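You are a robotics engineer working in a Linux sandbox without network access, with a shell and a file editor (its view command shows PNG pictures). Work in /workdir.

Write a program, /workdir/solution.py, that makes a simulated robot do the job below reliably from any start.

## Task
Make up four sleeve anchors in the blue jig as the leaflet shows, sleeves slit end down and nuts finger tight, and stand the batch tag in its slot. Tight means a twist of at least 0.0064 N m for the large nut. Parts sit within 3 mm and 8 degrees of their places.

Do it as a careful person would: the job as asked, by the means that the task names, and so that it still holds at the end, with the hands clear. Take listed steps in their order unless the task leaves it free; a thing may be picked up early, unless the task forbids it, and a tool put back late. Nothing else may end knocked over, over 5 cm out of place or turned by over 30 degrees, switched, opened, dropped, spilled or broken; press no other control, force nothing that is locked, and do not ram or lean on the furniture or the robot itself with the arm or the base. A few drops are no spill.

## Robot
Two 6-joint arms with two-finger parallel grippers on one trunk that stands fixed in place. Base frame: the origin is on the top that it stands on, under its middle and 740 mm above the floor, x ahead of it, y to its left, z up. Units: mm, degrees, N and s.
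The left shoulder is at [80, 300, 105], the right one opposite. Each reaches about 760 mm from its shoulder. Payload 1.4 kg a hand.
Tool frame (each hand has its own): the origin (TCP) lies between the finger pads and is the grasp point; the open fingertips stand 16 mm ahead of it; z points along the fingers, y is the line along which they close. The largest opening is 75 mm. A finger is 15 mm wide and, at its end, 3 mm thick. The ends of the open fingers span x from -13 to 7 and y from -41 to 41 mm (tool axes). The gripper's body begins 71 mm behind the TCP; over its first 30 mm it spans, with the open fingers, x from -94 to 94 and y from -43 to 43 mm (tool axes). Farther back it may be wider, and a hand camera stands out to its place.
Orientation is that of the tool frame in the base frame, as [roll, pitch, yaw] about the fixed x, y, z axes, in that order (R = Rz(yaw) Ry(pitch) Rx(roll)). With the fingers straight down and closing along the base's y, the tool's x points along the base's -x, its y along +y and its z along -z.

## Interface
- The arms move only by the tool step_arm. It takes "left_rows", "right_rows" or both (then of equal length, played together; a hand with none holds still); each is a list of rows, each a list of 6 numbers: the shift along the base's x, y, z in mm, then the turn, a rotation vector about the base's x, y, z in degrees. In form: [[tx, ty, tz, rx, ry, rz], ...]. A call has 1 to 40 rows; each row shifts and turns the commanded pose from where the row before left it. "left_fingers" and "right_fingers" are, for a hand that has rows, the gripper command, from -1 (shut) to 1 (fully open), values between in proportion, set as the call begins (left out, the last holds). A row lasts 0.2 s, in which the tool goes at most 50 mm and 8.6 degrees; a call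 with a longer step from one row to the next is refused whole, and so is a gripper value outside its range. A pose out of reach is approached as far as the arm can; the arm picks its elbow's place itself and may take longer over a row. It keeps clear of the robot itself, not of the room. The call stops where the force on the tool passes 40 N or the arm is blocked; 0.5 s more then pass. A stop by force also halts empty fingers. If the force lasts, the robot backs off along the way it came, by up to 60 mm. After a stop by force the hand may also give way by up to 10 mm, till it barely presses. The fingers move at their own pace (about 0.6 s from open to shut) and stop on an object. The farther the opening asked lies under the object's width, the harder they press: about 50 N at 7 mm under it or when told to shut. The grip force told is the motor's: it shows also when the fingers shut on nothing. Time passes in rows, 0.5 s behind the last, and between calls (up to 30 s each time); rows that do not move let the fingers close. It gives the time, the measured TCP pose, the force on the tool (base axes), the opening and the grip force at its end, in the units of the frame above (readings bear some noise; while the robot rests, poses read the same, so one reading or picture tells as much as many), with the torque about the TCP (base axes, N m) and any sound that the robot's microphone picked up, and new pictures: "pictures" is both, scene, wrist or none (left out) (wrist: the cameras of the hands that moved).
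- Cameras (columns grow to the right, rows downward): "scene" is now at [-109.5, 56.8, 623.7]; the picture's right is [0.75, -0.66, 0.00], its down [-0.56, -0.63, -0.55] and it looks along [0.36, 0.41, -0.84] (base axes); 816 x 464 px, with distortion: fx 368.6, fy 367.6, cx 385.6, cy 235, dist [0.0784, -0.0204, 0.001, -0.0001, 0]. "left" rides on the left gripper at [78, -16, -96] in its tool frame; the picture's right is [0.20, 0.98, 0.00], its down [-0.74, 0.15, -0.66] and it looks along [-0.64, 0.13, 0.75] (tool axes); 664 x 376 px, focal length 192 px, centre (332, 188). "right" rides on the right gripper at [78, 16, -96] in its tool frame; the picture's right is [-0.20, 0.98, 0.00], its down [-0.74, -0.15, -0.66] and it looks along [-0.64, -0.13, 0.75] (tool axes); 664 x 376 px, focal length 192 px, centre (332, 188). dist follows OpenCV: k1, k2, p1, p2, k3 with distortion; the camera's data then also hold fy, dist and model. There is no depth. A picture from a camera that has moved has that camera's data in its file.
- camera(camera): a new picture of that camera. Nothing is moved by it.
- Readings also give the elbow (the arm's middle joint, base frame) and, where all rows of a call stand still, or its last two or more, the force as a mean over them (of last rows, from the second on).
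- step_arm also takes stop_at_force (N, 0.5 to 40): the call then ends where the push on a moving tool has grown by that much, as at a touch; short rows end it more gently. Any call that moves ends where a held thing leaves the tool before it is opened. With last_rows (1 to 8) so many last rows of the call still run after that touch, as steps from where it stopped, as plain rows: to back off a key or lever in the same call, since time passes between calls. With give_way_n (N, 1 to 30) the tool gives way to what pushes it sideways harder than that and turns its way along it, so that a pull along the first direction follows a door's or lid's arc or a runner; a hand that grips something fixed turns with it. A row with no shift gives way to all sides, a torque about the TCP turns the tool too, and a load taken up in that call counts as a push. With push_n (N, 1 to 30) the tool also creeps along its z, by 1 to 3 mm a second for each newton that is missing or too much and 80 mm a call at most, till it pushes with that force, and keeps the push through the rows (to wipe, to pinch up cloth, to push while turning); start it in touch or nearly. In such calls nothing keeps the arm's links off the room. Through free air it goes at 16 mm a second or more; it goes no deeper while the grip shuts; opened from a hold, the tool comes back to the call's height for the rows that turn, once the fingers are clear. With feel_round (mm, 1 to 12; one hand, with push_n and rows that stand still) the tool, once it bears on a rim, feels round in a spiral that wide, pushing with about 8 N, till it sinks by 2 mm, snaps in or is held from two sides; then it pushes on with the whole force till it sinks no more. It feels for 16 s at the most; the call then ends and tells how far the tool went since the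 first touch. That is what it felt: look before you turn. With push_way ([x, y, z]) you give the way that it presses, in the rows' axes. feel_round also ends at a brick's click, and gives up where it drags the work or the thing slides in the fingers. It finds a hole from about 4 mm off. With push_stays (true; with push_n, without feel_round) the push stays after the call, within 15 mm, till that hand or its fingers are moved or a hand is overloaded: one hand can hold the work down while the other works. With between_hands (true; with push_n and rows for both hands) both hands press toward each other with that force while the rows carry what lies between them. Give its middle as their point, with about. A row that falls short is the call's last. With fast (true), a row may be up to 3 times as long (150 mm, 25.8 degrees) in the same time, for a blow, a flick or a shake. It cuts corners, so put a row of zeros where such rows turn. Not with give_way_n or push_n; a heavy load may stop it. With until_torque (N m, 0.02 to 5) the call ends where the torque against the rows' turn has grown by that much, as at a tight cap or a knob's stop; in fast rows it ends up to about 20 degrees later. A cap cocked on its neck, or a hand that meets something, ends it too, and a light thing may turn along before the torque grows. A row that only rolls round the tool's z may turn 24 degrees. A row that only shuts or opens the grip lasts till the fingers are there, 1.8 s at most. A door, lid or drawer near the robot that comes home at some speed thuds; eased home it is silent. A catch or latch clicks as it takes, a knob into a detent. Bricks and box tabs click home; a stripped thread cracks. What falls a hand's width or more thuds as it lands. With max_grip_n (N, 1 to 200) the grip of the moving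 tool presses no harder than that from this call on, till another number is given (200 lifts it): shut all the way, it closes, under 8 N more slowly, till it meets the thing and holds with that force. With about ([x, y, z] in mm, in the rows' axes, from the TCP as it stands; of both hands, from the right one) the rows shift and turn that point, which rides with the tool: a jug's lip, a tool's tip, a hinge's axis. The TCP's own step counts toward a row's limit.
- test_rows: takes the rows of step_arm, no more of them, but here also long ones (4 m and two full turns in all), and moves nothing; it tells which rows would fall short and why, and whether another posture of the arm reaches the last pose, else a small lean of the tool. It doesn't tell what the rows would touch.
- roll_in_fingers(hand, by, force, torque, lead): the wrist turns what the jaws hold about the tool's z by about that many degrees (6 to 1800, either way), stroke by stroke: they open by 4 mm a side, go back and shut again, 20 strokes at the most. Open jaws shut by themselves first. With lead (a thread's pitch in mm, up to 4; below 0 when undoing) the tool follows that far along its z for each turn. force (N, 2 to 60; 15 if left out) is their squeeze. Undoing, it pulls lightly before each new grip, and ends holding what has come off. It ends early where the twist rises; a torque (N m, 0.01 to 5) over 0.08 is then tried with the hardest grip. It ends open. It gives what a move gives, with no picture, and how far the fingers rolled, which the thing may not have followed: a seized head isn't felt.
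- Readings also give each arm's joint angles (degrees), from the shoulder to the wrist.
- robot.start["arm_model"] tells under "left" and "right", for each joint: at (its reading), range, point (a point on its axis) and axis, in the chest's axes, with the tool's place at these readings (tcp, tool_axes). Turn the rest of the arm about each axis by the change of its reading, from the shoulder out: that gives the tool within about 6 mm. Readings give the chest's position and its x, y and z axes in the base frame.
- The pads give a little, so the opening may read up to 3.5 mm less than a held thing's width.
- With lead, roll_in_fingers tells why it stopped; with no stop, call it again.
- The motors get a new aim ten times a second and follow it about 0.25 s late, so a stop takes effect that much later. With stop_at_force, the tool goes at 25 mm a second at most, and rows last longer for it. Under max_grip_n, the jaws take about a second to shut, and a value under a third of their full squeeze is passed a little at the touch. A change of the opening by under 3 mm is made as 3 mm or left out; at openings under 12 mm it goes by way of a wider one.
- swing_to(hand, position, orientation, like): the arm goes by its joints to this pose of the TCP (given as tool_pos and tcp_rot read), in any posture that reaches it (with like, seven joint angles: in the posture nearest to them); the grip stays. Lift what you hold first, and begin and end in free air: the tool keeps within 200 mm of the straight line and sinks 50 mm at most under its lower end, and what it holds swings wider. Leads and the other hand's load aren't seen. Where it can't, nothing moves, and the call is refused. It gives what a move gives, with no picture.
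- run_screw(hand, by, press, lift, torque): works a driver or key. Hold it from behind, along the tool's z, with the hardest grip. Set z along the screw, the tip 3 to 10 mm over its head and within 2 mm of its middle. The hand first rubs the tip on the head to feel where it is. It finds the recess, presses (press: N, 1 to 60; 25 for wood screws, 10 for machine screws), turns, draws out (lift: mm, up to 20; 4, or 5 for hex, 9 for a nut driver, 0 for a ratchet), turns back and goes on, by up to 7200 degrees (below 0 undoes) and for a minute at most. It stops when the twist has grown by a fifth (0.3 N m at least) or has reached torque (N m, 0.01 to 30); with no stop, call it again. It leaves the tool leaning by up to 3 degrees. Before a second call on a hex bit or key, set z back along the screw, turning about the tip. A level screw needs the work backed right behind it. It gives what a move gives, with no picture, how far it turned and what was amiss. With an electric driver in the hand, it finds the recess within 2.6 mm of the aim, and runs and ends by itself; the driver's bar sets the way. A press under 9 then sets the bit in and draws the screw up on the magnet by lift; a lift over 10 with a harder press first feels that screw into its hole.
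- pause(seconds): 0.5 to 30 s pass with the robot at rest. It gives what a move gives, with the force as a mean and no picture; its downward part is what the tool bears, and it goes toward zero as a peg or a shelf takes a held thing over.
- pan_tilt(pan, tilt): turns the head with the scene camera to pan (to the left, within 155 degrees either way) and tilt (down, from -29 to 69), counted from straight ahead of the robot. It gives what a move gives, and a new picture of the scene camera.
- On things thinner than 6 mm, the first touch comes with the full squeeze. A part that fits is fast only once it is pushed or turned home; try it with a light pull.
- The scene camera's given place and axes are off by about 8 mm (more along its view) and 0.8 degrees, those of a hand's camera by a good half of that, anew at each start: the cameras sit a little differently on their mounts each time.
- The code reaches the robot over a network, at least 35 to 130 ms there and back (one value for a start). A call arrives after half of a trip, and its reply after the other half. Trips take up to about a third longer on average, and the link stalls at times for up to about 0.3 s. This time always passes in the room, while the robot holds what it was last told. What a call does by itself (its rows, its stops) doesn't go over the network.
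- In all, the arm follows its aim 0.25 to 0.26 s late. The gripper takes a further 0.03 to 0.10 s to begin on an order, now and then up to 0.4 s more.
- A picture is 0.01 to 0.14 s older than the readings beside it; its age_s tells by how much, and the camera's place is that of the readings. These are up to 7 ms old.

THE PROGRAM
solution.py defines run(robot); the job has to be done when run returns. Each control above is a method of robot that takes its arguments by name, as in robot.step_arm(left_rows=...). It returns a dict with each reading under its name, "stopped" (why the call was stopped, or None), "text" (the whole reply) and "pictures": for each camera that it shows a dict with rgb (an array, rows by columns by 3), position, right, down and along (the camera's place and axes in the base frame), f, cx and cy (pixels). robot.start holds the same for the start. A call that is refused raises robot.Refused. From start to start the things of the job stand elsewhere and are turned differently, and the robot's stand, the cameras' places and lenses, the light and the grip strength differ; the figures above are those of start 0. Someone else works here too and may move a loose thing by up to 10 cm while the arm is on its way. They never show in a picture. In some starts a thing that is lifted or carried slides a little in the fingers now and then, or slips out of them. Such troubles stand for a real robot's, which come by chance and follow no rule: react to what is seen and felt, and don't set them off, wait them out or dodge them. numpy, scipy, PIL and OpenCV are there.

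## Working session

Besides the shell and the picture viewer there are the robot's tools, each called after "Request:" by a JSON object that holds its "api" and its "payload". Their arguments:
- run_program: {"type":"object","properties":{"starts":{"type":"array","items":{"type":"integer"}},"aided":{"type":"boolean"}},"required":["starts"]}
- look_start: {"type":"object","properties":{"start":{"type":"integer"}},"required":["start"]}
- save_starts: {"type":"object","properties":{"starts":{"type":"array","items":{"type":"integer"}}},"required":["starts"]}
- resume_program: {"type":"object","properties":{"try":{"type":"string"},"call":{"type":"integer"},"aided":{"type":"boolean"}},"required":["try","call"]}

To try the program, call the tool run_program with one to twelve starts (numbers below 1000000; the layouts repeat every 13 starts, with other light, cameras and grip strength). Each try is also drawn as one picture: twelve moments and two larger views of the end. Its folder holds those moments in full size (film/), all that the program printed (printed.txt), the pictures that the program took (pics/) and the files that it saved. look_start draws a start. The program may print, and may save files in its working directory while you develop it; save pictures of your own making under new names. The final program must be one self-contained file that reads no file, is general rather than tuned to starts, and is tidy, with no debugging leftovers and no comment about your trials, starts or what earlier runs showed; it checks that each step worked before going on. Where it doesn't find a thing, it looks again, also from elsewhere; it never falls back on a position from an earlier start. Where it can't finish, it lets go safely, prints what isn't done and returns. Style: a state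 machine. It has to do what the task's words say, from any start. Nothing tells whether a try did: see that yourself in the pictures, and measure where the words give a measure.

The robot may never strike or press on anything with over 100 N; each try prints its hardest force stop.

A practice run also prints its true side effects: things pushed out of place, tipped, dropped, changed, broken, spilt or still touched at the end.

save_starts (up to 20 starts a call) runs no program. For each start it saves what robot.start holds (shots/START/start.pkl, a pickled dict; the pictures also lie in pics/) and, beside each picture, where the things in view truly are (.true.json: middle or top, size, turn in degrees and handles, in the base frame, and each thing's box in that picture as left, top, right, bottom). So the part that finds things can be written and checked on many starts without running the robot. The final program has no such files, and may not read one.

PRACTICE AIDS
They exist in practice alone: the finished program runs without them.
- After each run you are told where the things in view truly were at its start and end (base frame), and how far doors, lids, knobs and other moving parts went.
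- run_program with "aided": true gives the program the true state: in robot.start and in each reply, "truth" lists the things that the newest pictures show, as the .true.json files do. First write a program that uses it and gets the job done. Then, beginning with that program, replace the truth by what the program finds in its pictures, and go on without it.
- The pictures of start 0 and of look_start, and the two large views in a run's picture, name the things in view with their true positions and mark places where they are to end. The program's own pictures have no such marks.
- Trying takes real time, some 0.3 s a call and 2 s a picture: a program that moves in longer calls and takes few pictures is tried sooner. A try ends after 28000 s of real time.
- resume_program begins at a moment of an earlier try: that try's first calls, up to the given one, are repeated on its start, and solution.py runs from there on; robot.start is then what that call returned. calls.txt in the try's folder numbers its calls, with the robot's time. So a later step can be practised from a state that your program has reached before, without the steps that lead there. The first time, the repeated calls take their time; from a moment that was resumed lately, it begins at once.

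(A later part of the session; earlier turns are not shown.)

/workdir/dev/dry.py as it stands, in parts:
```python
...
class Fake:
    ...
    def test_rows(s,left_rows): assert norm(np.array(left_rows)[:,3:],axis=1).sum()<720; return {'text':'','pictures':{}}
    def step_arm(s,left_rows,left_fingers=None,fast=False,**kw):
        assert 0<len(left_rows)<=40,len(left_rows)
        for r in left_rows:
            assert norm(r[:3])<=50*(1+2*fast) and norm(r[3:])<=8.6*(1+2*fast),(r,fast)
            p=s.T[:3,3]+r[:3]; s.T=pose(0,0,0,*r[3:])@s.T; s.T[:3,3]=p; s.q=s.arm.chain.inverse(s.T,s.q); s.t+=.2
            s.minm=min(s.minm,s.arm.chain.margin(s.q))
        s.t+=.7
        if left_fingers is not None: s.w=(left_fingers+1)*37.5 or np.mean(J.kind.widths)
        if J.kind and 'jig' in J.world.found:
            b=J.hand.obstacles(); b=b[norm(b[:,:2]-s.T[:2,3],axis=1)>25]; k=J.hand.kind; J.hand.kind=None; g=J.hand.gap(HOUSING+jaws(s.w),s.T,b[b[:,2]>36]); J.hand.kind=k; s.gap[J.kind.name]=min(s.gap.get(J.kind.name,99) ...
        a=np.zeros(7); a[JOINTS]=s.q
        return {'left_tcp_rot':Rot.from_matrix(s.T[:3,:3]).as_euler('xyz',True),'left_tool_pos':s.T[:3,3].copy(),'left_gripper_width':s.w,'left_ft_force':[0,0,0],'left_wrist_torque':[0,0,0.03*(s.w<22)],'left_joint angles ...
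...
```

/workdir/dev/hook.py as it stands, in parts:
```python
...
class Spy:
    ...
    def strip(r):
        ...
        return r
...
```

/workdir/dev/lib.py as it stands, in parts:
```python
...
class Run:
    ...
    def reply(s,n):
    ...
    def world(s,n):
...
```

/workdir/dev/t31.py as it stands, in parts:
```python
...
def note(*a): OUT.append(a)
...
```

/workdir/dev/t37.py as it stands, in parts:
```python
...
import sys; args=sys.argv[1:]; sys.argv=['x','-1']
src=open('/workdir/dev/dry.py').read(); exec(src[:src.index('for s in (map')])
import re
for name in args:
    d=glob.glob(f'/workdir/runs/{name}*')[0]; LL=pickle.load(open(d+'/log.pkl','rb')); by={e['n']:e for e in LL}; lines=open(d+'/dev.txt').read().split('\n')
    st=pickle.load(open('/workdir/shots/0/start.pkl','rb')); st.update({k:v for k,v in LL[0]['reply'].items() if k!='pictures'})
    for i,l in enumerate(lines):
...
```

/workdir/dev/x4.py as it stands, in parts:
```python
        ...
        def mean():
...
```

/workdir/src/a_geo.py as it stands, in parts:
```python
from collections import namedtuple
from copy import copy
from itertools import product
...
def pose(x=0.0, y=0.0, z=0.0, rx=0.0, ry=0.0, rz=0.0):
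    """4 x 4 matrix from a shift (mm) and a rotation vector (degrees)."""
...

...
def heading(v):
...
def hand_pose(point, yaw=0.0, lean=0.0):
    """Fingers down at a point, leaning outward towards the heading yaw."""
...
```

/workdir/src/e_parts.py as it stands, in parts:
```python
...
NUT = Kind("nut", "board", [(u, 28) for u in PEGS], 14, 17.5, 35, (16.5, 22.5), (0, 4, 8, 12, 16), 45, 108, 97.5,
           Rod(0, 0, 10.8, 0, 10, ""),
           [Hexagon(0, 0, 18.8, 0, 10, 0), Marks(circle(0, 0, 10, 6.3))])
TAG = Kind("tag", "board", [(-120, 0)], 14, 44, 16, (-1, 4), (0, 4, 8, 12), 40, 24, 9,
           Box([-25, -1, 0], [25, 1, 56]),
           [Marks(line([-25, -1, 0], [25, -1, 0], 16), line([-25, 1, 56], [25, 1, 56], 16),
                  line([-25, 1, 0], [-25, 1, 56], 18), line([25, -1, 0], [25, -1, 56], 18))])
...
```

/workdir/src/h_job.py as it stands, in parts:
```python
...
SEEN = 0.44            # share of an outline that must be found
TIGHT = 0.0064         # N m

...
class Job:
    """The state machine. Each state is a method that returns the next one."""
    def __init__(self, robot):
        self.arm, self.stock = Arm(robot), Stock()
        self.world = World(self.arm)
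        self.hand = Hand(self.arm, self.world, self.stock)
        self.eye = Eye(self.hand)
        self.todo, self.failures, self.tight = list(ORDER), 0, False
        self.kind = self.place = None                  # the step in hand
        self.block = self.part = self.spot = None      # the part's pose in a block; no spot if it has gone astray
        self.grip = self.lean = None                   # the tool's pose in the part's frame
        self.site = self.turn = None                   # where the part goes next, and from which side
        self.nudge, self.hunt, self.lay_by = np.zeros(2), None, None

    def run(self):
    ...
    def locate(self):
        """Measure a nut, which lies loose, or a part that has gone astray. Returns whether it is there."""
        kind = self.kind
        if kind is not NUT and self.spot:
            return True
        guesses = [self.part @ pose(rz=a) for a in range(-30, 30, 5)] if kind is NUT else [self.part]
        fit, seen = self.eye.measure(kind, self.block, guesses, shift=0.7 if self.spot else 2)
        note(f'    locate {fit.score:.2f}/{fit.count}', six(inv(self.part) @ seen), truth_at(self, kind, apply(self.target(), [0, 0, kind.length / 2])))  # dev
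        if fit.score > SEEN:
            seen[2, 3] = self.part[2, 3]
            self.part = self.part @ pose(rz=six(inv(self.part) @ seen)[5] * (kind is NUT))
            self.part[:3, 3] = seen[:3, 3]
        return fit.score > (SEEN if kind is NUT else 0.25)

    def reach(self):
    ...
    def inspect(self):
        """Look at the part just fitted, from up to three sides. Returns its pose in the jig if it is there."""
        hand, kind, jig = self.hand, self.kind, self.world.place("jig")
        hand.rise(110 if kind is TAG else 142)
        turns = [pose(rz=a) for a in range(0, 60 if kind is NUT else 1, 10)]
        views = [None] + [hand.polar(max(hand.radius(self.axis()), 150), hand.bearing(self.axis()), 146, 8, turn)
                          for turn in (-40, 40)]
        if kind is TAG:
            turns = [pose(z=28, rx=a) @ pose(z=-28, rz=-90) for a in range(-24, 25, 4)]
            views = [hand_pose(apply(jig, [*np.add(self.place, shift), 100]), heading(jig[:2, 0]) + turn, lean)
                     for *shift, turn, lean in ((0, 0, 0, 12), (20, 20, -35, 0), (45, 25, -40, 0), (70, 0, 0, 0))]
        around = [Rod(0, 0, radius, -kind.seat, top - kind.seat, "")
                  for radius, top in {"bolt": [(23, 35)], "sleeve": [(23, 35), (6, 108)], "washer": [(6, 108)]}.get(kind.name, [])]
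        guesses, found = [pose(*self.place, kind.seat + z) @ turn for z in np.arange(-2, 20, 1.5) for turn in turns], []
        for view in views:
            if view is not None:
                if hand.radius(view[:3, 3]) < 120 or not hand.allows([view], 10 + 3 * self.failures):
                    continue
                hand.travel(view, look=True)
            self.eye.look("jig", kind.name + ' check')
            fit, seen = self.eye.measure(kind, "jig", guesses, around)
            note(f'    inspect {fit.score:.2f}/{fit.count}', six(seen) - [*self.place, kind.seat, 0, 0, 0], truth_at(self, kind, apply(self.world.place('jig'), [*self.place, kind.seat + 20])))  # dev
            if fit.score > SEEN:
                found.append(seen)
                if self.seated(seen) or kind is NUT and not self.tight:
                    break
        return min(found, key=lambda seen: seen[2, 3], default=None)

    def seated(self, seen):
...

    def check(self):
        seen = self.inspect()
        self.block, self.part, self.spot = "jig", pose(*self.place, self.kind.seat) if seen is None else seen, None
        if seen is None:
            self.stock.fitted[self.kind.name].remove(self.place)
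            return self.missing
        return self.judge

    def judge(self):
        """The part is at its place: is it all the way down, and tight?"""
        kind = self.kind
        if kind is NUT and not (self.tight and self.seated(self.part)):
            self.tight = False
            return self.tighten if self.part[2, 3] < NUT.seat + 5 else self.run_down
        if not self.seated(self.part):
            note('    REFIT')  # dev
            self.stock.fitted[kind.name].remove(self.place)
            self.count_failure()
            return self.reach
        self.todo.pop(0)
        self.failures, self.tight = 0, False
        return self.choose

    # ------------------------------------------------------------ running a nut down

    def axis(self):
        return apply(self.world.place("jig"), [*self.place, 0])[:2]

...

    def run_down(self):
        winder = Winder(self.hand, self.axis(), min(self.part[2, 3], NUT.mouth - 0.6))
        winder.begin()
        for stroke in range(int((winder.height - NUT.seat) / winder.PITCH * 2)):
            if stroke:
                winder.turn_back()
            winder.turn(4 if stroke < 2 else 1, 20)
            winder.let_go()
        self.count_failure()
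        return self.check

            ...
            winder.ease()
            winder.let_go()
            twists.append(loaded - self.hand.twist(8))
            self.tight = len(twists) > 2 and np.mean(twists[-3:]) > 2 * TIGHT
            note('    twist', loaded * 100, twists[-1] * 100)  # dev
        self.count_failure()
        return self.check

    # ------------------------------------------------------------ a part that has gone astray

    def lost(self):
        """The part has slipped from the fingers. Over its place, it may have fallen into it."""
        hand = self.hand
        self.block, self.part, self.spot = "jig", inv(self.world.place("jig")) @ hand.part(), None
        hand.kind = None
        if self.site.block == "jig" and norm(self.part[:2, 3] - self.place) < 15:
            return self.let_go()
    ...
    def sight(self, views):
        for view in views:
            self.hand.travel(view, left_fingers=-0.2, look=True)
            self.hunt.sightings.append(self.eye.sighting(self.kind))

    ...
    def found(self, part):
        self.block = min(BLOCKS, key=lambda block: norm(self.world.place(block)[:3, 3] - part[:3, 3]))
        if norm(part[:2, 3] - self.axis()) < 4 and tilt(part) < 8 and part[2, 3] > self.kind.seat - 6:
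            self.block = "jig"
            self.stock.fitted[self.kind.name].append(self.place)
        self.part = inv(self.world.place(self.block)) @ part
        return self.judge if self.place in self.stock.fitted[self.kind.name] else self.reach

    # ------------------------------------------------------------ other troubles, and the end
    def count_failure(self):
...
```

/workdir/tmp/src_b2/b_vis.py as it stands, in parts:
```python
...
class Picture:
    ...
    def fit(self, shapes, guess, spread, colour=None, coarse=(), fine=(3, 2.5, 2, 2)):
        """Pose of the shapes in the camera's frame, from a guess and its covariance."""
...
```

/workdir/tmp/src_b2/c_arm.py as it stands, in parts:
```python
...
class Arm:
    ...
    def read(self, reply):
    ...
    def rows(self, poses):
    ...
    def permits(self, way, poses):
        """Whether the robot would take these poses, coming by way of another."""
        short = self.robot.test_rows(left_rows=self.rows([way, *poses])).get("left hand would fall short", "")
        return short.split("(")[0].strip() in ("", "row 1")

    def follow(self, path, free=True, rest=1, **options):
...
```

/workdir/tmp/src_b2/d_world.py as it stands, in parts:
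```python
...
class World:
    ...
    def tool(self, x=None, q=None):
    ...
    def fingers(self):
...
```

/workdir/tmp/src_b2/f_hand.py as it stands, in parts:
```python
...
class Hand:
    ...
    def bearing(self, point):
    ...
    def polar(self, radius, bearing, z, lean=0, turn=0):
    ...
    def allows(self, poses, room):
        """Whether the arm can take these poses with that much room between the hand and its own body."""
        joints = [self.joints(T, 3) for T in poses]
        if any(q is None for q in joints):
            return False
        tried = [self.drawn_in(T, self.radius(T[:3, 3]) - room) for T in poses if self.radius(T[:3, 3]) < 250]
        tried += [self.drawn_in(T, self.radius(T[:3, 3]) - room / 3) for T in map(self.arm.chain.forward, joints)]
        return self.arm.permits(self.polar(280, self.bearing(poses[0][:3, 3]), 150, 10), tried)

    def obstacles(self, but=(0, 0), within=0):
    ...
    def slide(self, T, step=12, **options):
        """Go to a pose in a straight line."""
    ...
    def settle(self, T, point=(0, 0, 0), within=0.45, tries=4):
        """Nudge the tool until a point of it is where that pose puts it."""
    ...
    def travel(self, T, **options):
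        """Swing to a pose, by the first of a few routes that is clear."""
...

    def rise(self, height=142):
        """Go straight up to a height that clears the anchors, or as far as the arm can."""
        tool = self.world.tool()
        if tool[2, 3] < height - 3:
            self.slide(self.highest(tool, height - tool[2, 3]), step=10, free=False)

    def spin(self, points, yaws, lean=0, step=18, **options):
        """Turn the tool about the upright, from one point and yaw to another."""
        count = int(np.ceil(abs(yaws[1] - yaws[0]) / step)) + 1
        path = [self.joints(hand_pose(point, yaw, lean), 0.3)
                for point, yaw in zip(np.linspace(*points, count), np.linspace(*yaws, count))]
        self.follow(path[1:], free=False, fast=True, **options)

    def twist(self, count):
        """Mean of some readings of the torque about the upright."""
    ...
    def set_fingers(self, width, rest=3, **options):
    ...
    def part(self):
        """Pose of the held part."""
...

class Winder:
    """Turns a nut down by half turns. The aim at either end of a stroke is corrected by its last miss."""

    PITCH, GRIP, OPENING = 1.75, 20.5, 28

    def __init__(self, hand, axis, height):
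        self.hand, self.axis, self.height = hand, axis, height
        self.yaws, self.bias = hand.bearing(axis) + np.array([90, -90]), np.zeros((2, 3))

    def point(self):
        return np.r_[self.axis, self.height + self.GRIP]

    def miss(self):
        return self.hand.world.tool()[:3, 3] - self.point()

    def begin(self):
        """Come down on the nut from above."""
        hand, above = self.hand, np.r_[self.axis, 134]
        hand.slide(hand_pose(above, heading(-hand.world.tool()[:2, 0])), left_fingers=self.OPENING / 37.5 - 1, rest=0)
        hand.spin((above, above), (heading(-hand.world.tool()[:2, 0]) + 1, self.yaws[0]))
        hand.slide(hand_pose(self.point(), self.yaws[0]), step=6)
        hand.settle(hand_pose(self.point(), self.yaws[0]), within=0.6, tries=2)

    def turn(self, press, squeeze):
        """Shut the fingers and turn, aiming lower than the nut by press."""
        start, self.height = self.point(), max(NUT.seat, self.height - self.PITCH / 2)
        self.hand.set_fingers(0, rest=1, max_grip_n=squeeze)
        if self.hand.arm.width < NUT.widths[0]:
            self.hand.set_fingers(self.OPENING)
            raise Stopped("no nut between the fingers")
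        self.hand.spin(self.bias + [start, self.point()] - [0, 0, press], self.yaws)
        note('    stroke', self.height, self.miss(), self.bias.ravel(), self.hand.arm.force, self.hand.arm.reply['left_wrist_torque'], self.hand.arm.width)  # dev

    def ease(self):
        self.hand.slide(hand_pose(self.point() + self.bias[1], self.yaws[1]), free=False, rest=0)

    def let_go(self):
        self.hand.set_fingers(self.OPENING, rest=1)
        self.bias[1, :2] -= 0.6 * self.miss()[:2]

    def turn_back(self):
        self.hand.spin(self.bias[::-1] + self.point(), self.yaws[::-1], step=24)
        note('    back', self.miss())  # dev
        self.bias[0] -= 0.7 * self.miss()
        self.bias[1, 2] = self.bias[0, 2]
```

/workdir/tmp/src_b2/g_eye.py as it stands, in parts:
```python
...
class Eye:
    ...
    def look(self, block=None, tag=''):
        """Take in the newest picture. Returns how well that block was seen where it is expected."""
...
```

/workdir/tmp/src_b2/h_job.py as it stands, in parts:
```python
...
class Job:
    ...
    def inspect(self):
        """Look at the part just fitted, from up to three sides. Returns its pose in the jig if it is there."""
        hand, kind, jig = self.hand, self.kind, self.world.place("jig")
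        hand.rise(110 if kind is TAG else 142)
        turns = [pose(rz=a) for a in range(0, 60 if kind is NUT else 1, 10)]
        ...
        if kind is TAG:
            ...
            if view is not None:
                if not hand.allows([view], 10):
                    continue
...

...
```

```bash
cd /workdir && python3 - <<'E'
def edit(p,*pairs):
    s=open(p).read()
    for a,b in pairs:
        assert s.count(a)==1,(p,a,s.count(a)); s=s.replace(a,b)
    open(p,'w').write(s)
def cut(p,a,b,new):
    s=open(p).read(); i=s.index(a); j=s.index(b,i) if b else len(s); open(p,'w').write(s[:i]+new+s[j:])
edit('src/a_geo.py',("from collections import namedtuple\n","import re\nfrom collections import namedtuple\nfrom contextlib import suppress\n"))
edit('src/c_arm.py',('''        """Whether the robot would take these poses, coming by way of another."""
        short = self.robot.test_rows(left_rows=self.rows([way, *poses])).get("left hand would fall short", "")
        return short.split("(")[0].strip() in ("", "row 1")
''','''        """Whether the robot would take these poses, coming by way of some others."""
        short = self.robot.test_rows(left_rows=self.rows([*way, *poses])).get("left hand would fall short", "")
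        return all(int(row) <= len(way) for row in re.findall(r"\\d+", short.split("(")[0]))
'''))
edit('src/f_hand.py',('''        return self.arm.permits(self.polar(280, self.bearing(poses[0][:3, 3]), 150, 10), tried)
''','''        start, end = (self.bearing(T[:3, 3]) for T in (self.arm.reading, poses[0]))
        arc = np.linspace(end, start, int(abs(end - start) / 40) + 1, endpoint=False)[::-1]
        return self.arm.permits([self.polar(280, bearing, 150, 10) for bearing in arc], tried)
'''),('''    def rise(self, height=142):''','''    def visit(self, T, **options):
        """Travel to a viewpoint, or as near to it as the arm gets."""
        with suppress(Stopped):
            self.travel(T, look=True, **options)

    def rise(self, height=142):'''))
cut('src/f_hand.py','class Winder:',None,'''class Winder:
    """Turns a nut by half turns. The aim at either end of a stroke is corrected by its last miss."""

    STROKES = 11           # from the bolt's end down to the washer
    OPENING = 28
    ABOVE, FEEL, GRIP = 134, 127.5, 118     # the TCP's height: clear of any nut, of a seated nut, and round either

    def __init__(self, hand, axis):
        self.hand, self.axis, self.point = hand, axis, np.r_[axis, self.GRIP]
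        self.yaws, self.bias = hand.bearing(axis) + np.array([90, -90]), np.zeros((2, 3))

    def miss(self):
        return self.hand.world.tool()[:3, 3] - self.point

    def go(self, height, **options):
        T = hand_pose([*self.axis, height], self.yaws[0])
        self.hand.slide(T, step=6, **options)
        self.hand.settle(T, within=0.6, tries=2)

    def pinch(self, squeeze):
        """Shut the fingers. Returns whether there is a nut between them."""
        self.hand.set_fingers(0, rest=1, max_grip_n=squeeze)
        return self.hand.arm.width > NUT.widths[0] - 2

    def stands_high(self):
        """Come over the bolt, and feel for a nut just above where it is to end."""
        hand, above = self.hand, np.r_[self.axis, self.ABOVE]
        hand.set_fingers(self.OPENING, rest=1)
        if norm(self.miss()[:2]) > 15:
            hand.travel(hand_pose(above, self.yaws[0]))
        hand.spin((hand.world.tool()[:3, 3], above), (heading(-hand.world.tool()[:2, 0]), self.yaws[0]))
        self.go(self.FEEL)
        high = self.pinch(20)
        note('    high', high, hand.arm.width, self.miss())  # dev
        hand.set_fingers(self.OPENING, rest=1)
        return high

    def turn(self, press, squeeze):
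        """Take the nut and turn it, aiming lower than it stands by press. Returns whether there is a nut."""
        if not self.pinch(squeeze):
            self.hand.set_fingers(self.OPENING)
            return False
        self.hand.spin(self.bias + self.point - [[0, 0, press], [0, 0, press + 0.9]], self.yaws)
        note('    stroke', self.miss(), self.bias.ravel(), self.hand.arm.force, self.hand.arm.reply['left_wrist_torque'], self.hand.arm.width)  # dev
        return True

    def ease(self):
        self.hand.slide(hand_pose(self.point + self.bias[1], self.yaws[1]), free=False, rest=0)

    def let_go(self):
        self.hand.set_fingers(self.OPENING, rest=1)
        self.bias[1, :2] -= 0.6 * self.miss()[:2]

    def turn_back(self):
        self.hand.spin(self.bias[::-1] + self.point, self.yaws[::-1], step=24)
        note('    back', self.miss())  # dev
        self.bias[0] -= 0.7 * self.miss()
        self.bias[1, 2] = self.bias[0, 2]
''')
edit('src/f_hand.py',("        count = int(np.ceil(abs(yaws[1] - yaws[0]) / step)) + 1\n","        count = int(abs(yaws[1] - yaws[0]) / (step + 0.01)) + 2\n"))
p='src/h_job.py'
edit(p,("        self.nudge, self.hunt, self.lay_by = np.zeros(2), None, None\n","        self.nudge, self.hunt, self.lay_by, self.winder = np.zeros(2), None, None, None\n"),
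('''        if fit.score > SEEN:
            seen[2, 3] = self.part[2, 3]''','''        if fit.score > 0.33:
            seen[2, 3] = self.part[2, 3]'''),
("        return fit.score > (SEEN if kind is NUT else 0.25)\n","        return fit.score > 0.25\n"),
("            self.hand.travel(view, left_fingers=-0.2, look=True)\n","            self.hand.visit(view, left_fingers=-0.2)\n"),
("                hand.travel(view, look=True)\n","                hand.visit(view)\n"),
("not hand.allows([view], 10 + 3 * self.failures)","not hand.allows([view], 10)"),
("        turns = [pose(rz=a) for a in range(0, 60 if kind is NUT else 1, 10)]\n","        turns = [pose()]\n"),
("                if self.seated(seen) or kind is NUT and not self.tight:\n","                if self.seated(seen):\n"),
('''    def check(self):
        seen = self.inspect()
        self.block, self.part, self.spot = "jig", pose(*self.place, self.kind.seat) if seen is None else seen, None
        if seen is None:
            self.stock.fitted[self.kind.name].remove(self.place)
            return self.missing
        return self.judge

    def judge(self):
        """The part is at its place: is it all the way down, and tight?"""
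        kind = self.kind
        if kind is NUT and not (self.tight and self.seated(self.part)):
            self.tight = False
            return self.tighten if self.part[2, 3] < NUT.seat + 5 else self.run_down
        if not self.seated(self.part):
            note('    REFIT')  # dev
            self.stock.fitted[kind.name].remove(self.place)
            self.count_failure()
            return self.reach
        self.todo.pop(0)
''','''    def check(self):
        """Is the part at its place, and all the way down?"""
        self.block, self.part, self.spot = "jig", pose(*self.place, self.kind.seat), None
        if self.kind is NUT:
            return self.check_nut
        seen = self.inspect()
        if seen is None:
            return self.not_there
        self.part = seen
        return self.judge

    def not_there(self):
        self.stock.fitted[self.kind.name].remove(self.place)
        return self.missing

    def judge(self):
        if self.seated(self.part):
            return self.advance
        note('    REFIT')  # dev
        self.stock.fitted[self.kind.name].remove(self.place)
        self.count_failure()
        return self.reach

    def advance(self):
        self.hand.rise(110 if self.kind is TAG else 142)
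        self.todo.pop(0)
'''),
("        return self.judge if self.place in self.stock.fitted[self.kind.name] else self.reach\n",
"""        if self.place not in self.stock.fitted[self.kind.name]:
            return self.reach
        return self.check_nut if self.kind is NUT else self.judge
"""),
("TIGHT = 0.0064 ","TIGHT = 0.0064 "))
cut(p,'    def run_down(self):','    # ------------------------------------------------------------ a part that has gone astray','''    def check_nut(self):
        self.hand.rise()
        self.eye.look("jig", 'nut check')
        self.winder = Winder(self.hand, self.axis())
        if self.winder.stands_high():
            self.tight = False
            return self.run_down
        return self.advance if self.tight else self.tighten

    def run_down(self):
        winder = self.winder
        self.count_failure()
        winder.go(winder.GRIP)
        for stroke in range(winder.STROKES):
            if not winder.turn(4 if stroke < 2 else 1, 20):
                return self.not_there
            winder.let_go()
            winder.turn_back()
        return self.check_nut

    def tighten(self):
        """Turn on with the nut pressed down, until the twist that it takes is well over what is asked."""
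        winder, twists = self.winder, []
        self.count_failure()
        winder.go(winder.GRIP)
        while not self.tight and len(twists) < 8:
            if not winder.turn(10, 200):
                return self.not_there
            loaded = self.hand.twist(8)
            winder.ease()
            winder.let_go()
            twists.append(loaded - self.hand.twist(8))
            self.tight = len(twists) > 3 and np.mean(twists[-4:]) > 2 * TIGHT
            note('    twist', loaded * 100, twists[-1] * 100)  # dev
            winder.turn_back()
        return self.check_nut

''')
E
cat > dev/x6.py <<'E'

Job.check_nut = Job.advance
E
sed -i '1,3d' dev/x10.py && sed -i '1i\
\
Job.check_nut = Job.advance' dev/x10.py && head -5 dev/x10.py
python3 - <<'E'
s=open('/workdir/dev/dry.py').read()
s=s.replace("if left_fingers is not None: s.w=(left_fingers+1)*37.5 or np.mean(J.kind.widths)","if left_fingers is not None: s.w=(left_fingers+1)*37.5 or np.mean(J.kind.widths)*(J.kind is not NUT or J.failures==0 or s.T[2,3]<123)")
open('/workdir/dev/dry.py','w').write(s)
E
./mk.sh && python3 dev/dry.py 0 4 6 8 | cut -c1-200; grep -E "^[A-Z]" tmp/dry/dev4.txt | tail -32 | awk '{printf "%s ",$1}'
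```

```text
Job.check_nut = Job.advance
ORDER[:]=[(k,p) for k,p in ORDER if k is TAG or p in ANCHORS[:2]]
_lift,_finish=Job.lift,Job.finish; DONE=set(); GAVE=set()
def lift(J):
0 8 todo 0 t 1534 calls 1076 cpu 11 margin 2.6 stops 0 gaps [14.05, 14.36, 14.43, 14.43] {'bolt': 12, 'sleeve': 5, 'washer': 16, 'nut': 16, 'tag': -1} legs [65, 0, 0]
     20/0 20/0 20/0 20/0 20/0 20/0 20/0 20/0 8/-0 8/0 8/0 8/0 0/13 0/-23 0/22 0/25 0/-30 0/-14 0/-23 0/-23 0/4
4 8 todo 0 t 1546 calls 1078 cpu 13 margin 1.2 stops 0 gaps [6.0, 14.62, 14.74, 14.89] {'bolt': 9, 'sleeve': 5, 'washer': 16, 'nut': 17, 'tag': -1} legs [65, 0, 0]
     20/0 20/0 20/0 24/0 20/0 20/-0 20/0 24/0 8/0 8/0 8/0 8/0 0/15 0/-24 0/28 0/27 0/-22 0/21 0/-15 0/-27 0/1
6 9 todo 0 t 1537 calls 1078 cpu 12 margin 3.5 stops 0 gaps [14.54, 14.71, 14.81, 14.97] {'bolt': 10, 'sleeve': 5, 'washer': 16, 'nut': 19, 'tag': -1} legs [65, 0, 0]
     20/0 20/0 20/0 20/0 20/0 20/0 20/0 20/0 8/0 8/0 8/-0 8/0 0/3 0/11 0/17 0/-0 0/30 0/-17 0/-20 0/0 0/-14
8 8 todo 0 t 1535 calls 1076 cpu 12 margin 3.0 stops 0 gaps [14.42, 14.42, 14.45, 14.46] {'bolt': 10, 'sleeve': 4, 'washer': 12, 'nut': 18, 'tag': -1} legs [65, 0, 0]
     20/0 20/0 20/0 20/0 20/0 20/0 20/0 20/0 8/0 8/0 8/0 8/-20 0/-6 0/-18 0/6 0/17 0/-18 0/24 0/-28 0/-32 0/-40
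CHECK_NUT ADVANCE CHOOSE APPROACH REACH TAKE LIFT CARRY AIM INSERT START_THREAD CHECK CHECK_NUT RUN_DOWN CHECK_NUT TIGHTEN CHECK_NUT ADVANCE CHOOSE APPROACH REACH TAKE LIFT CARRY AIM INSERT SEAT CHECK JUDGE ADVANCE CHOOSE FINISH 
```

Request:
{"api": "run_program", "payload": {"starts": [4,24,26,35], "aided": true}}

```text
start 4: the program ran to its end; ended at 1791 s after 1555 calls; force stops 0; side effects: none; picture: runs/029_start4/film.png
truly, at the start (base frame, mm): long anchor bolt middle [317.0, -90.0, 58.0], turned 81.0 degrees; long slit sleeve middle [308.0, -149.0, 46.0], turned 91.0 degrees; large washer middle [293.0, 465.0, 24.0], turned 89.0 degrees; long anchor bolt middle [262.0, -81.0, 58.0], turned 81.0 degrees; long slit sleeve middle [252.0, -140.0, 46.0], turned 56.0 degrees; large washer middle [237.0, 467.0, 24.0], turned 89.0 degrees; long anchor bolt middle [207.0, -71.0, 58.0], turned 81.0 degrees; long slit sleeve middle [197.0, -131.0, 46.0], turned 116.0 degrees; large washer middle [181.0, 468.0, 24.0], turned 89.0 degrees; long anchor bolt middle [152.0, -62.0, 58.0], turned 81.0 degrees; long slit sleeve middle [142.0, -122.0, 46.0], turned 81.0 degrees; large washer middle [125.0, 469.0, 24.0], turned 89.0 degrees; batch tag middle [68.0, 499.0, 42.0], turned 89.0 degrees; large nut middle [294.0, 521.0, 19.0], turned 89.0 degrees; large nut middle [238.0, 523.0, 19.0], turned 102.0 degrees; large nut middle [182.0, 524.0, 19.0], turned 115.0 degrees
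truly, at the end (base frame, mm): long anchor bolt middle [165.0, 76.0, 58.0], turned 9.0 degrees; long slit sleeve middle [165.0, 77.0, 57.0], turned 62.0 degrees; large washer middle [165.0, 76.0, 96.0], turned -81.0 degrees; long slit sleeve middle [165.0, 244.0, 57.0], turned 156.0 degrees; large washer middle [166.0, 245.0, 96.0], turned 151.0 degrees; long anchor bolt middle [165.0, 132.0, 58.0], turned 22.0 degrees; long slit sleeve middle [165.0, 132.0, 57.0], turned 101.0 degrees; large washer middle [165.0, 132.0, 96.0], turned -68.0 degrees; long slit sleeve middle [165.0, 188.0, 57.0], turned 167.0 degrees; large washer middle [165.0, 188.0, 96.0], turned 48.0 degrees; batch tag middle [155.0, 310.0, 36.0], turned 90.0 degrees; large nut middle [165.0, 76.0, 103.0], turned 52.0 degrees; large nut middle [165.0, 244.0, 103.0], turned 149.0 degrees; large nut middle [165.0, 132.0, 103.0], turned 59.0 degrees; large nut middle [165.0, 188.0, 103.0], turned 69.0 degrees; drilled bolt holder middle [230.0, -105.0, 17.0], turned 81.0 degrees

start 24: the program ran to its end; ended at 1686 s after 1233 calls; force stops 0; side effects: none; picture: runs/029_start24/film.png
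truly, at the start (base frame, mm): long anchor bolt middle [246.0, 115.0, 58.0], turned 118.0 degrees; long slit sleeve middle [275.0, 62.0, 46.0], turned 128.0 degrees; large washer middle [264.0, 586.0, 24.0], turned 72.0 degrees; long anchor bolt middle [197.0, 88.0, 58.0], turned 118.0 degrees; long slit sleeve middle [226.0, 35.0, 46.0], turned 93.0 degrees; large washer middle [210.0, 604.0, 24.0], turned 72.0 degrees; long anchor bolt middle [148.0, 62.0, 58.0], turned 118.0 degrees; long slit sleeve middle [176.0, 9.0, 46.0], turned 153.0 degrees; large washer middle [157.0, 621.0, 24.0], turned 72.0 degrees; long anchor bolt middle [99.0, 35.0, 58.0], turned 118.0 degrees; long slit sleeve middle [127.0, -18.0, 46.0], turned 118.0 degrees; large washer middle [104.0, 638.0, 24.0], turned 72.0 degrees; batch tag middle [57.0, 682.0, 42.0], turned 72.0 degrees; large nut middle [281.0, 640.0, 19.0], turned 72.0 degrees; large nut middle [227.0, 657.0, 19.0], turned 85.0 degrees; large nut middle [174.0, 674.0, 19.0], turned 98.0 degrees
truly, at the end (base frame, mm): long slit sleeve middle [216.0, 394.0, 57.0], turned 102.0 degrees; large washer middle [215.0, 226.0, 95.0], turned -86.0 degrees; long slit sleeve middle [215.0, 338.0, 57.0], turned 103.0 degrees; large washer middle [216.0, 283.0, 96.0], turned 2.0 degrees; long slit sleeve middle [216.0, 282.0, 57.0], turned -108.0 degrees; large washer middle [216.0, 338.0, 96.0], turned -13.0 degrees; long slit sleeve middle [215.0, 226.0, 56.0], turned -143.0 degrees; large nut middle [215.0, 226.0, 101.0], turned 160.0 degrees; large nut middle [215.0, 282.0, 103.0], turned 114.0 degrees; large nut middle [215.0, 338.0, 103.0], turned 135.0 degrees; red box middle [215.0, -280.0, 21.0], turned -176.0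 degrees; counter tray right front ear middle [307.0, -474.0, 2.0], turned to 0.0 degrees (shut 90.0, open 0.0); counter tray right inner wall middle [215.0, -406.0, 2.0], turned to 0.0 degrees (shut 90.0, open 0.0); counter tray right wall top middle [215.0, -438.0, 2.0], turned to 0.0 degrees (shut 90.0, open 0.0); counter tray right outer wall middle [215.0, -470.0, 2.0], turned to 0.0 degrees (shut 90.0, open 0.0); counter tray front wall middle [308.0, -590.0, 2.0], turned to 0.0 degrees (shut 90.0, open 0.0)
truly, parts that move: counter tray right front ear turns from 90 (shut) to 0 (open) degrees: 0 at the start, 0 to 0 on the way, 0 at the end; counter tray right inner wall turns from 90 (shut) to 0 (open) degrees: 0 at the start, 0 to 0 on the way, 0 at the end; counter tray right wall top turns from 90 (shut) to 0 (open) degrees: 0 at the start, 0 to 0 on the way, 0 at the end; counter tray right outer wall turns from 90 (shut) to 0 (open) degrees: 0 at the start, 0 to 0 on the way, 0 at the end; counter tray front wall turns from 90 (shut) to 0 (open) degrees: 0 at the start, 0 to 0 on the way, 0 at the end

start 26: the program ran to its end; ended at 1609 s after 1196 calls; force stops 0; side effects: none; picture: runs/029_start26/film.png
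truly, at the start (base frame, mm): long anchor bolt middle [305.0, 93.0, 58.0], turned 114.0 degrees; long slit sleeve middle [329.0, 38.0, 46.0], turned 124.0 degrees; large washer middle [297.0, 581.0, 24.0], turned 92.0 degrees; long anchor bolt middle [254.0, 70.0, 58.0], turned 114.0 degrees; long slit sleeve middle [278.0, 15.0, 46.0], turned 89.0 degrees; large washer middle [241.0, 578.0, 24.0], turned 92.0 degrees; long anchor bolt middle [203.0, 47.0, 58.0], turned 114.0 degrees; long slit sleeve middle [227.0, -8.0, 46.0], turned 149.0 degrees; large washer middle [185.0, 576.0, 24.0], turned 92.0 degrees; long anchor bolt middle [151.0, 24.0, 58.0], turned 114.0 degrees; long slit sleeve middle [176.0, -31.0, 46.0], turned 114.0 degrees; large washer middle [129.0, 574.0, 24.0], turned 92.0 degrees; batch tag middle [70.0, 599.0, 42.0], turned 92.0 degrees; large nut middle [295.0, 637.0, 19.0], turned 92.0 degrees; large nut middle [239.0, 634.0, 19.0], turned 105.0 degrees; large nut middle [183.0, 632.0, 19.0], turned 118.0 degrees
truly, at the end (base frame, mm): long anchor bolt middle [215.0, 226.0, 58.0], turned 59.0 degrees; long slit sleeve middle [215.0, 226.0, 57.0], turned 152.0 degrees; large washer middle [216.0, 225.0, 96.0], turned 30.0 degrees; long slit sleeve middle [215.0, 394.0, 57.0], turned 70.0 degrees; large washer middle [216.0, 394.0, 96.0], turned 37.0 degrees; long anchor bolt middle [215.0, 338.0, 58.0], turned 44.0 degrees; long slit sleeve middle [216.0, 338.0, 57.0], turned 161.0 degrees; large washer middle [216.0, 282.0, 96.0], turned 14.0 degrees; long anchor bolt middle [215.0, 282.0, 58.0], turned 119.0 degrees; long slit sleeve middle [215.0, 282.0, 57.0], turned 171.0 degrees; large washer middle [216.0, 338.0, 96.0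], turned 58.0 degrees; large nut middle [215.0, 226.0, 103.0], turned 92.0 degrees; large nut middle [215.0, 394.0, 103.0], turned 153.0 degrees; large nut middle [215.0, 282.0, 103.0], turned 112.0 degrees; large nut middle [215.0, 338.0, 103.0], turned 135.0 degrees; red box middle [215.0, -280.0, 21.0], turned -176.0 degrees

start 35: the program ran to its end; ended at 1709 s after 1224 calls; force stops 0; side effects: none; picture: runs/029_start35/film.png
truly, at the start (base frame, mm): long anchor bolt middle [315.0, 175.0, 58.0], turned 125.0 degrees; long slit sleeve middle [349.0, 126.0, 46.0], turned 135.0 degrees; large washer middle [315.0, 630.0, 24.0], turned 122.0 degrees; long anchor bolt middle [269.0, 143.0, 58.0], turned 125.0 degrees; long slit sleeve middle [303.0, 94.0, 46.0], turned 100.0 degrees; large washer middle [268.0, 601.0, 24.0], turned 122.0 degrees; long anchor bolt middle [222.0, 112.0, 58.0], turned 125.0 degrees; long slit sleeve middle [256.0, 62.0, 46.0], turned 160.0 degrees; large washer middle [220.0, 571.0, 24.0], turned 122.0 degrees; long anchor bolt middle [176.0, 80.0, 58.0], turned 125.0 degrees; long slit sleeve middle [210.0, 30.0, 46.0], turned 125.0 degrees; large washer middle [172.0, 542.0, 24.0], turned 122.0 degrees; batch tag middle [108.0, 535.0, 42.0], turned 122.0 degrees; large nut middle [286.0, 678.0, 19.0], turned 122.0 degrees; large nut middle [238.0, 648.0, 19.0], turned 135.0 degrees; large nut middle [190.0, 619.0, 19.0], turned 148.0 degrees
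truly, at the end (base frame, mm): long anchor bolt middle [215.0, 226.0, 58.0], turned 57.0 degrees; long slit sleeve middle [215.0, 226.0, 57.0], turned 134.0 degrees; large washer middle [215.0, 226.0, 96.0], turned 56.0 degrees; long slit sleeve middle [215.0, 394.0, 57.0], turned 72.0 degrees; long anchor bolt middle [215.0, 338.0, 58.0], turned 46.0 degrees; long slit sleeve middle [215.0, 338.0, 57.0], turned 162.0 degrees; large washer middle [216.0, 282.0, 96.0], turned 69.0 degrees; long anchor bolt middle [215.0, 282.0, 58.0], turned 119.0 degrees; long slit sleeve middle [215.0, 282.0, 57.0], turned -171.0 degrees; large washer middle [215.0, 338.0, 96.0], turned 118.0 degrees; large nut middle [215.0, 226.0, 103.0], turned 93.0 degrees; large nut middle [215.0, 394.0, 103.0], turned -150.0 degrees; large nut middle [215.0, 282.0, 103.0], turned 171.0 degrees; large nut middle [215.0, 338.0, 103.0], turned -166.0 degrees; counter tray right front ear middle [307.0, -474.0, 2.0], turned to 0.0 degrees (shut 90.0, open 0.0); counter tray right inner wall middle [215.0, -406.0, 2.0], turned to 0.0 degrees (shut 90.0, open 0.0)
truly, parts that move: counter tray right front ear turns from 90 (shut) to 0 (open) degrees: 0 at the start, 0 to 0 on the way, 0 at the end; counter tray right inner wall turns from 90 (shut) to 0 (open) degrees: 0 at the start, 0 to 0 on the way, 0 at the end
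```

```bash
cd /workdir && N=14 dev/sum.sh runs/029_* | cut -c1-330; for d in runs/029_*; do echo $d; grep -E "twist|^TIGHTEN|^RUN_DOWN|  high" $d/dev.txt | awk '{if($1=="twist")printf "%s ",$3; else if($1=="high") printf "[%s %s] ",$2,$3; else printf "%s ",substr($1,1,3)}'; echo; grep -E "likeliest|examine|truth \[|BAD|FELL|HOP|REFIT" $d/dev.txt | sed 's/  */ /g' | cut -c1-170; done
```

```text
== runs/029_start24
   gauge min {'bolt': 0.73, 'sleeve': 0.74, 'washer': 0.8, 'nut': 0.6, 'tag': 0.75} jig [41, 42, 54] holder [59, 64, 66]
   inspect {'bolt': ['0.77:2.5', '0.80:2.2', '0.90:2.4', '0.85:1.0'], 'sleeve': ['0.72:2.5', '0.69:0.9', '0.79:2.5', '0.78:1.0'], 'washer': ['0.77:1.0', '0.81:-0.3', '0.78:1.0', '0.60:2.4'], 'tag': ["0.92:-0.6 -0.06  -0.11  -0.59   0.58  -0.3  -90.04 ('TRUTH', [205.0, 460.0, 36.0], 90.0, 0)"]}
   seat {'bolt': [0.4, 0.8, 0.7, -0.9], 'sleeve': [1.0, 0.6, 0.5, 0.4], 'washer': [-0.1, 0.1, -0.0, 1.3], 'tag': [-1.2]}
   twist [5.38, 1.5, 4.88, 3.88, 5.25, 2.38, 1.62, 1.25, 2.5, 4.0, 5.88, 5.38, 2.38, 2.87, 4.12, 2.63]
== runs/029_start26
   slide tag     gauge 0.53/32 6 [ 0.02 -0.02  0.09 -0.06 -0.02 -0.  ] other 0.65/23 7 [  0.04  -0.01 -17.99  -0.02  -0.05  -0.  ] ('TRUTH', [10.9, 0.2, -0.3], 0)
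   gauge min {'bolt': 0.63, 'sleeve': 0.65, 'washer': 0.63, 'nut': 0.45, 'tag': 0.61} jig [32, 38, 38] holder [56, 58, 59]
   inspect {'bolt': ['0.64:2.4', '0.72:1.0', '0.82:2.5', '0.77:1.0'], 'sleeve': ['0.57:1.0', '0.55:1.1', '0.57:1.0', '0.69:2.5'], 'washer': ['0.64:1.1', '0.73:1.0', '0.54:2.4', '0.53:0.9'], 'tag': ["0.85:-1.9  0.04   0.25  -1.88  -0.9    0.29 -90.07 ('TRUTH', [205.0, 461.0, 36.0], 90.0, 0)"]}
   seat {'bolt': [0.8, 0.4, 0.6, 0.1], 'sleeve': [0.3, 0.2, 0.1, -0.3], 'washer': [0.5, 0.3, 0.1, 0.1], 'tag': [-1.3]}
   twist [3.88, 2.62, 4.0, 4.0, 4.25, 5.62, 2.5, 3.75, 2.12, 2.63, 1.87, 4.75, 3.88, 3.63, 7.0, 6.25]
== runs/029_start35
   slide bolt     gauge 0.39/54 2 [-0.22 -0.08 -0.04 -0.03  0.2  -0.  ] other 0.71/69 25 [ 1.76 -0.01 -9.99 -0.01 -1.38 -0.  ] ('TRUTH', [4.0, 6.5, -10.7], 1)
   slide bolt     gauge 0.64/67 20 [ 0.86 -0.19 -9.87 -0.1  -0.61 -0.  ] other 0.66/67 21 [ 1.1  -0.17 -9.86 -0.09 -0.8   0.  ] ('TRUTH', [4.5, 6.7, -1.1], 1)
   slide bolt     gauge 0.73/67 26 [ 0.83 -0.14 -9.84 -0.07 -0.59 -0.  ] other 0.74/67 26 [ 0.88 -0.14 -9.94 -0.07 -0.64 -0.  ] ('TRUTH', [4.0, 6.0, -0.7], 0)
   slide bolt     gauge 0.65/67 20 [ 0.99 -0.13 -9.73 -0.08 -0.71  0.  ] other 0.66/67 21 [ 1.03 -0.13 -9.79 -0.08 -0.73  0.  ] ('TRUTH', [4.3, 6.4, -1.3], 0)
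   gauge min {'bolt': 0.66, 'sleeve': 0.49, 'washer': 0.46, 'nut': 0.43, 'tag': 0.44} jig [24, 25, 27] holder [47, 48, 48]
   inspect {'bolt': ['0.53:2.4', '0.61:0.8', '0.70:2.5', '0.63:1.1'], 'sleeve': ['0.47:2.5', '0.47:-0.5', '0.51:2.5', '0.59:3.9'], 'washer': ['0.67:1.1', '0.65:1.0', '0.60:1.0', '0.61:1.0'], 'tag': ["0.83:-2.1 -0.29   0.31  -2.1    0.84  -1.99 -89.97 ('TRUTH', [203.0, 462.0, 36.0], 90.0, 3)"]}
   seat {'bolt': [0.7, 0.0, 0.8, 1.2], 'sleeve': [0.4, -0.8, 1.8, -0.2], 'washer': [0.4, 1.4, 0.4, -0.8], 'tag': [-2.1]}
   twist [4.5, 5.63, 3.63, 3.13, 5.88, 6.62, 4.62, 4.25, 5.62, 5.88, 4.25, 2.88, 3.63, 2.38, 5.0, 2.75]
== runs/029_start4
    HEAL jig 0.16 0.82 [-16.71  -4.25   0.38  -0.54   1.24   0.07]
   gauge min {'bolt': 0.67, 'sleeve': 0.72, 'washer': 0.52, 'nut': 0.46, 'tag': 0.45} jig [29, 37, 39] holder [50, 51, 51]
   inspect {'bolt': ['0.77:2.5', '0.70:2.4', '0.69:1.1', '0.66:2.4'], 'sleeve': ['0.62:2.5', '0.47:3.9', '0.55:3.9', '0.51:1.1'], 'washer': ['0.59:1.0', '0.55:1.0', '0.75:1.1', '0.51:-0.4'], 'tag': ["0.81:1.0 -0.25  -0.19   1.01   0.49   0.18 -89.74 ('TRUTH', [155.0, 310.0, 36.0], 90.0, 0)"]}
   seat {'bolt': [0.6, 1.0, 0.7, 1.0], 'sleeve': [0.8, 0.6, -0.0, -0.1], 'washer': [-0.0, 0.1, 1.1, 0.4], 'tag': [1.0]}
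   twist [5.25, 3.38, 7.0, 7.75, 5.5, 5.25, 3.12, 8.38, 3.88, 7.38, 5.12, 2.25, 1.87, 4.5, 3.63, 3.75]
runs/029_start24
[True 18.50] RUN [False 0.00] TIG 5.38 1.50 4.88 3.88 [False 0.00] [True 18.50] RUN [False 0.00] TIG 5.25 2.38 1.62 1.25 [False 0.70] [True 18.50] RUN [False 0.00] TIG 2.50 4.00 5.88 5.38 [False 0.00] [True 18.50] RUN [False 0.00] TIG 2.38 2.87 4.12 2.63 [False 0.00] 
 likeliest [262.73 638.45 19.01] 0.00 0.22
 truth []
 likeliest [132.22 630.35 18.82] 0.92 1.62
 examine [131.66 629.89 19.44] axis [-0. 0. 1.] settled True support 0.39 ['0.67/72', '0.73/72', '0.72/72']
 truth []
 HOP
runs/029_start26
[True 18.60] RUN [False 0.00] TIG 3.88 2.62 4.00 4.00 [False 0.00] [True 18.60] RUN [False 0.00] TIG 4.25 5.62 2.50 3.75 [False 0.60] [True 18.60] RUN [False 0.00] TIG 2.12 2.63 1.87 4.75 [False 0.60] [True 18.60] RUN [False 0.00] TIG 3.88 3.63 7.00 6.25 [False 0.30] 
runs/029_start35
[True 18.60] RUN [False 0.00] TIG 4.50 5.63 3.63 3.13 [False 14.50] [True 18.60] RUN [False 0.00] TIG 5.88 6.62 4.62 4.25 [False 0.00] [True 18.60] RUN [False 0.00] TIG 5.62 5.88 4.25 2.88 [False 0.00] [True 18.60] RUN [False 0.00] TIG 3.63 2.38 5.00 2.75 [False 0.00] 
 HOP
 HOP
runs/029_start4
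[True 18.60] RUN [False 0.00] TIG 5.25 3.38 7.00 7.75 [False 0.00] [True 18.60] RUN [False 0.00] TIG 5.50 5.25 3.12 8.38 [False 0.00] [True 18.60] RUN [False 0.00] TIG 3.88 7.38 5.12 2.25 [False 0.00] [True 18.60] RUN [False 0.00] TIG 1.87 4.50 3.63 3.75 [False 0.00] 
 likeliest [253.87 466.43 17.76] 6.40 1.17
 examine [253.91 466.98 18.94] axis [ 0. -0. 1.] settled True support 0.42 ['0.42/73', '0.63/73', '0.52/73']
 truth [([268.0, 463.0, 19.0], 100.0, 0)]
```

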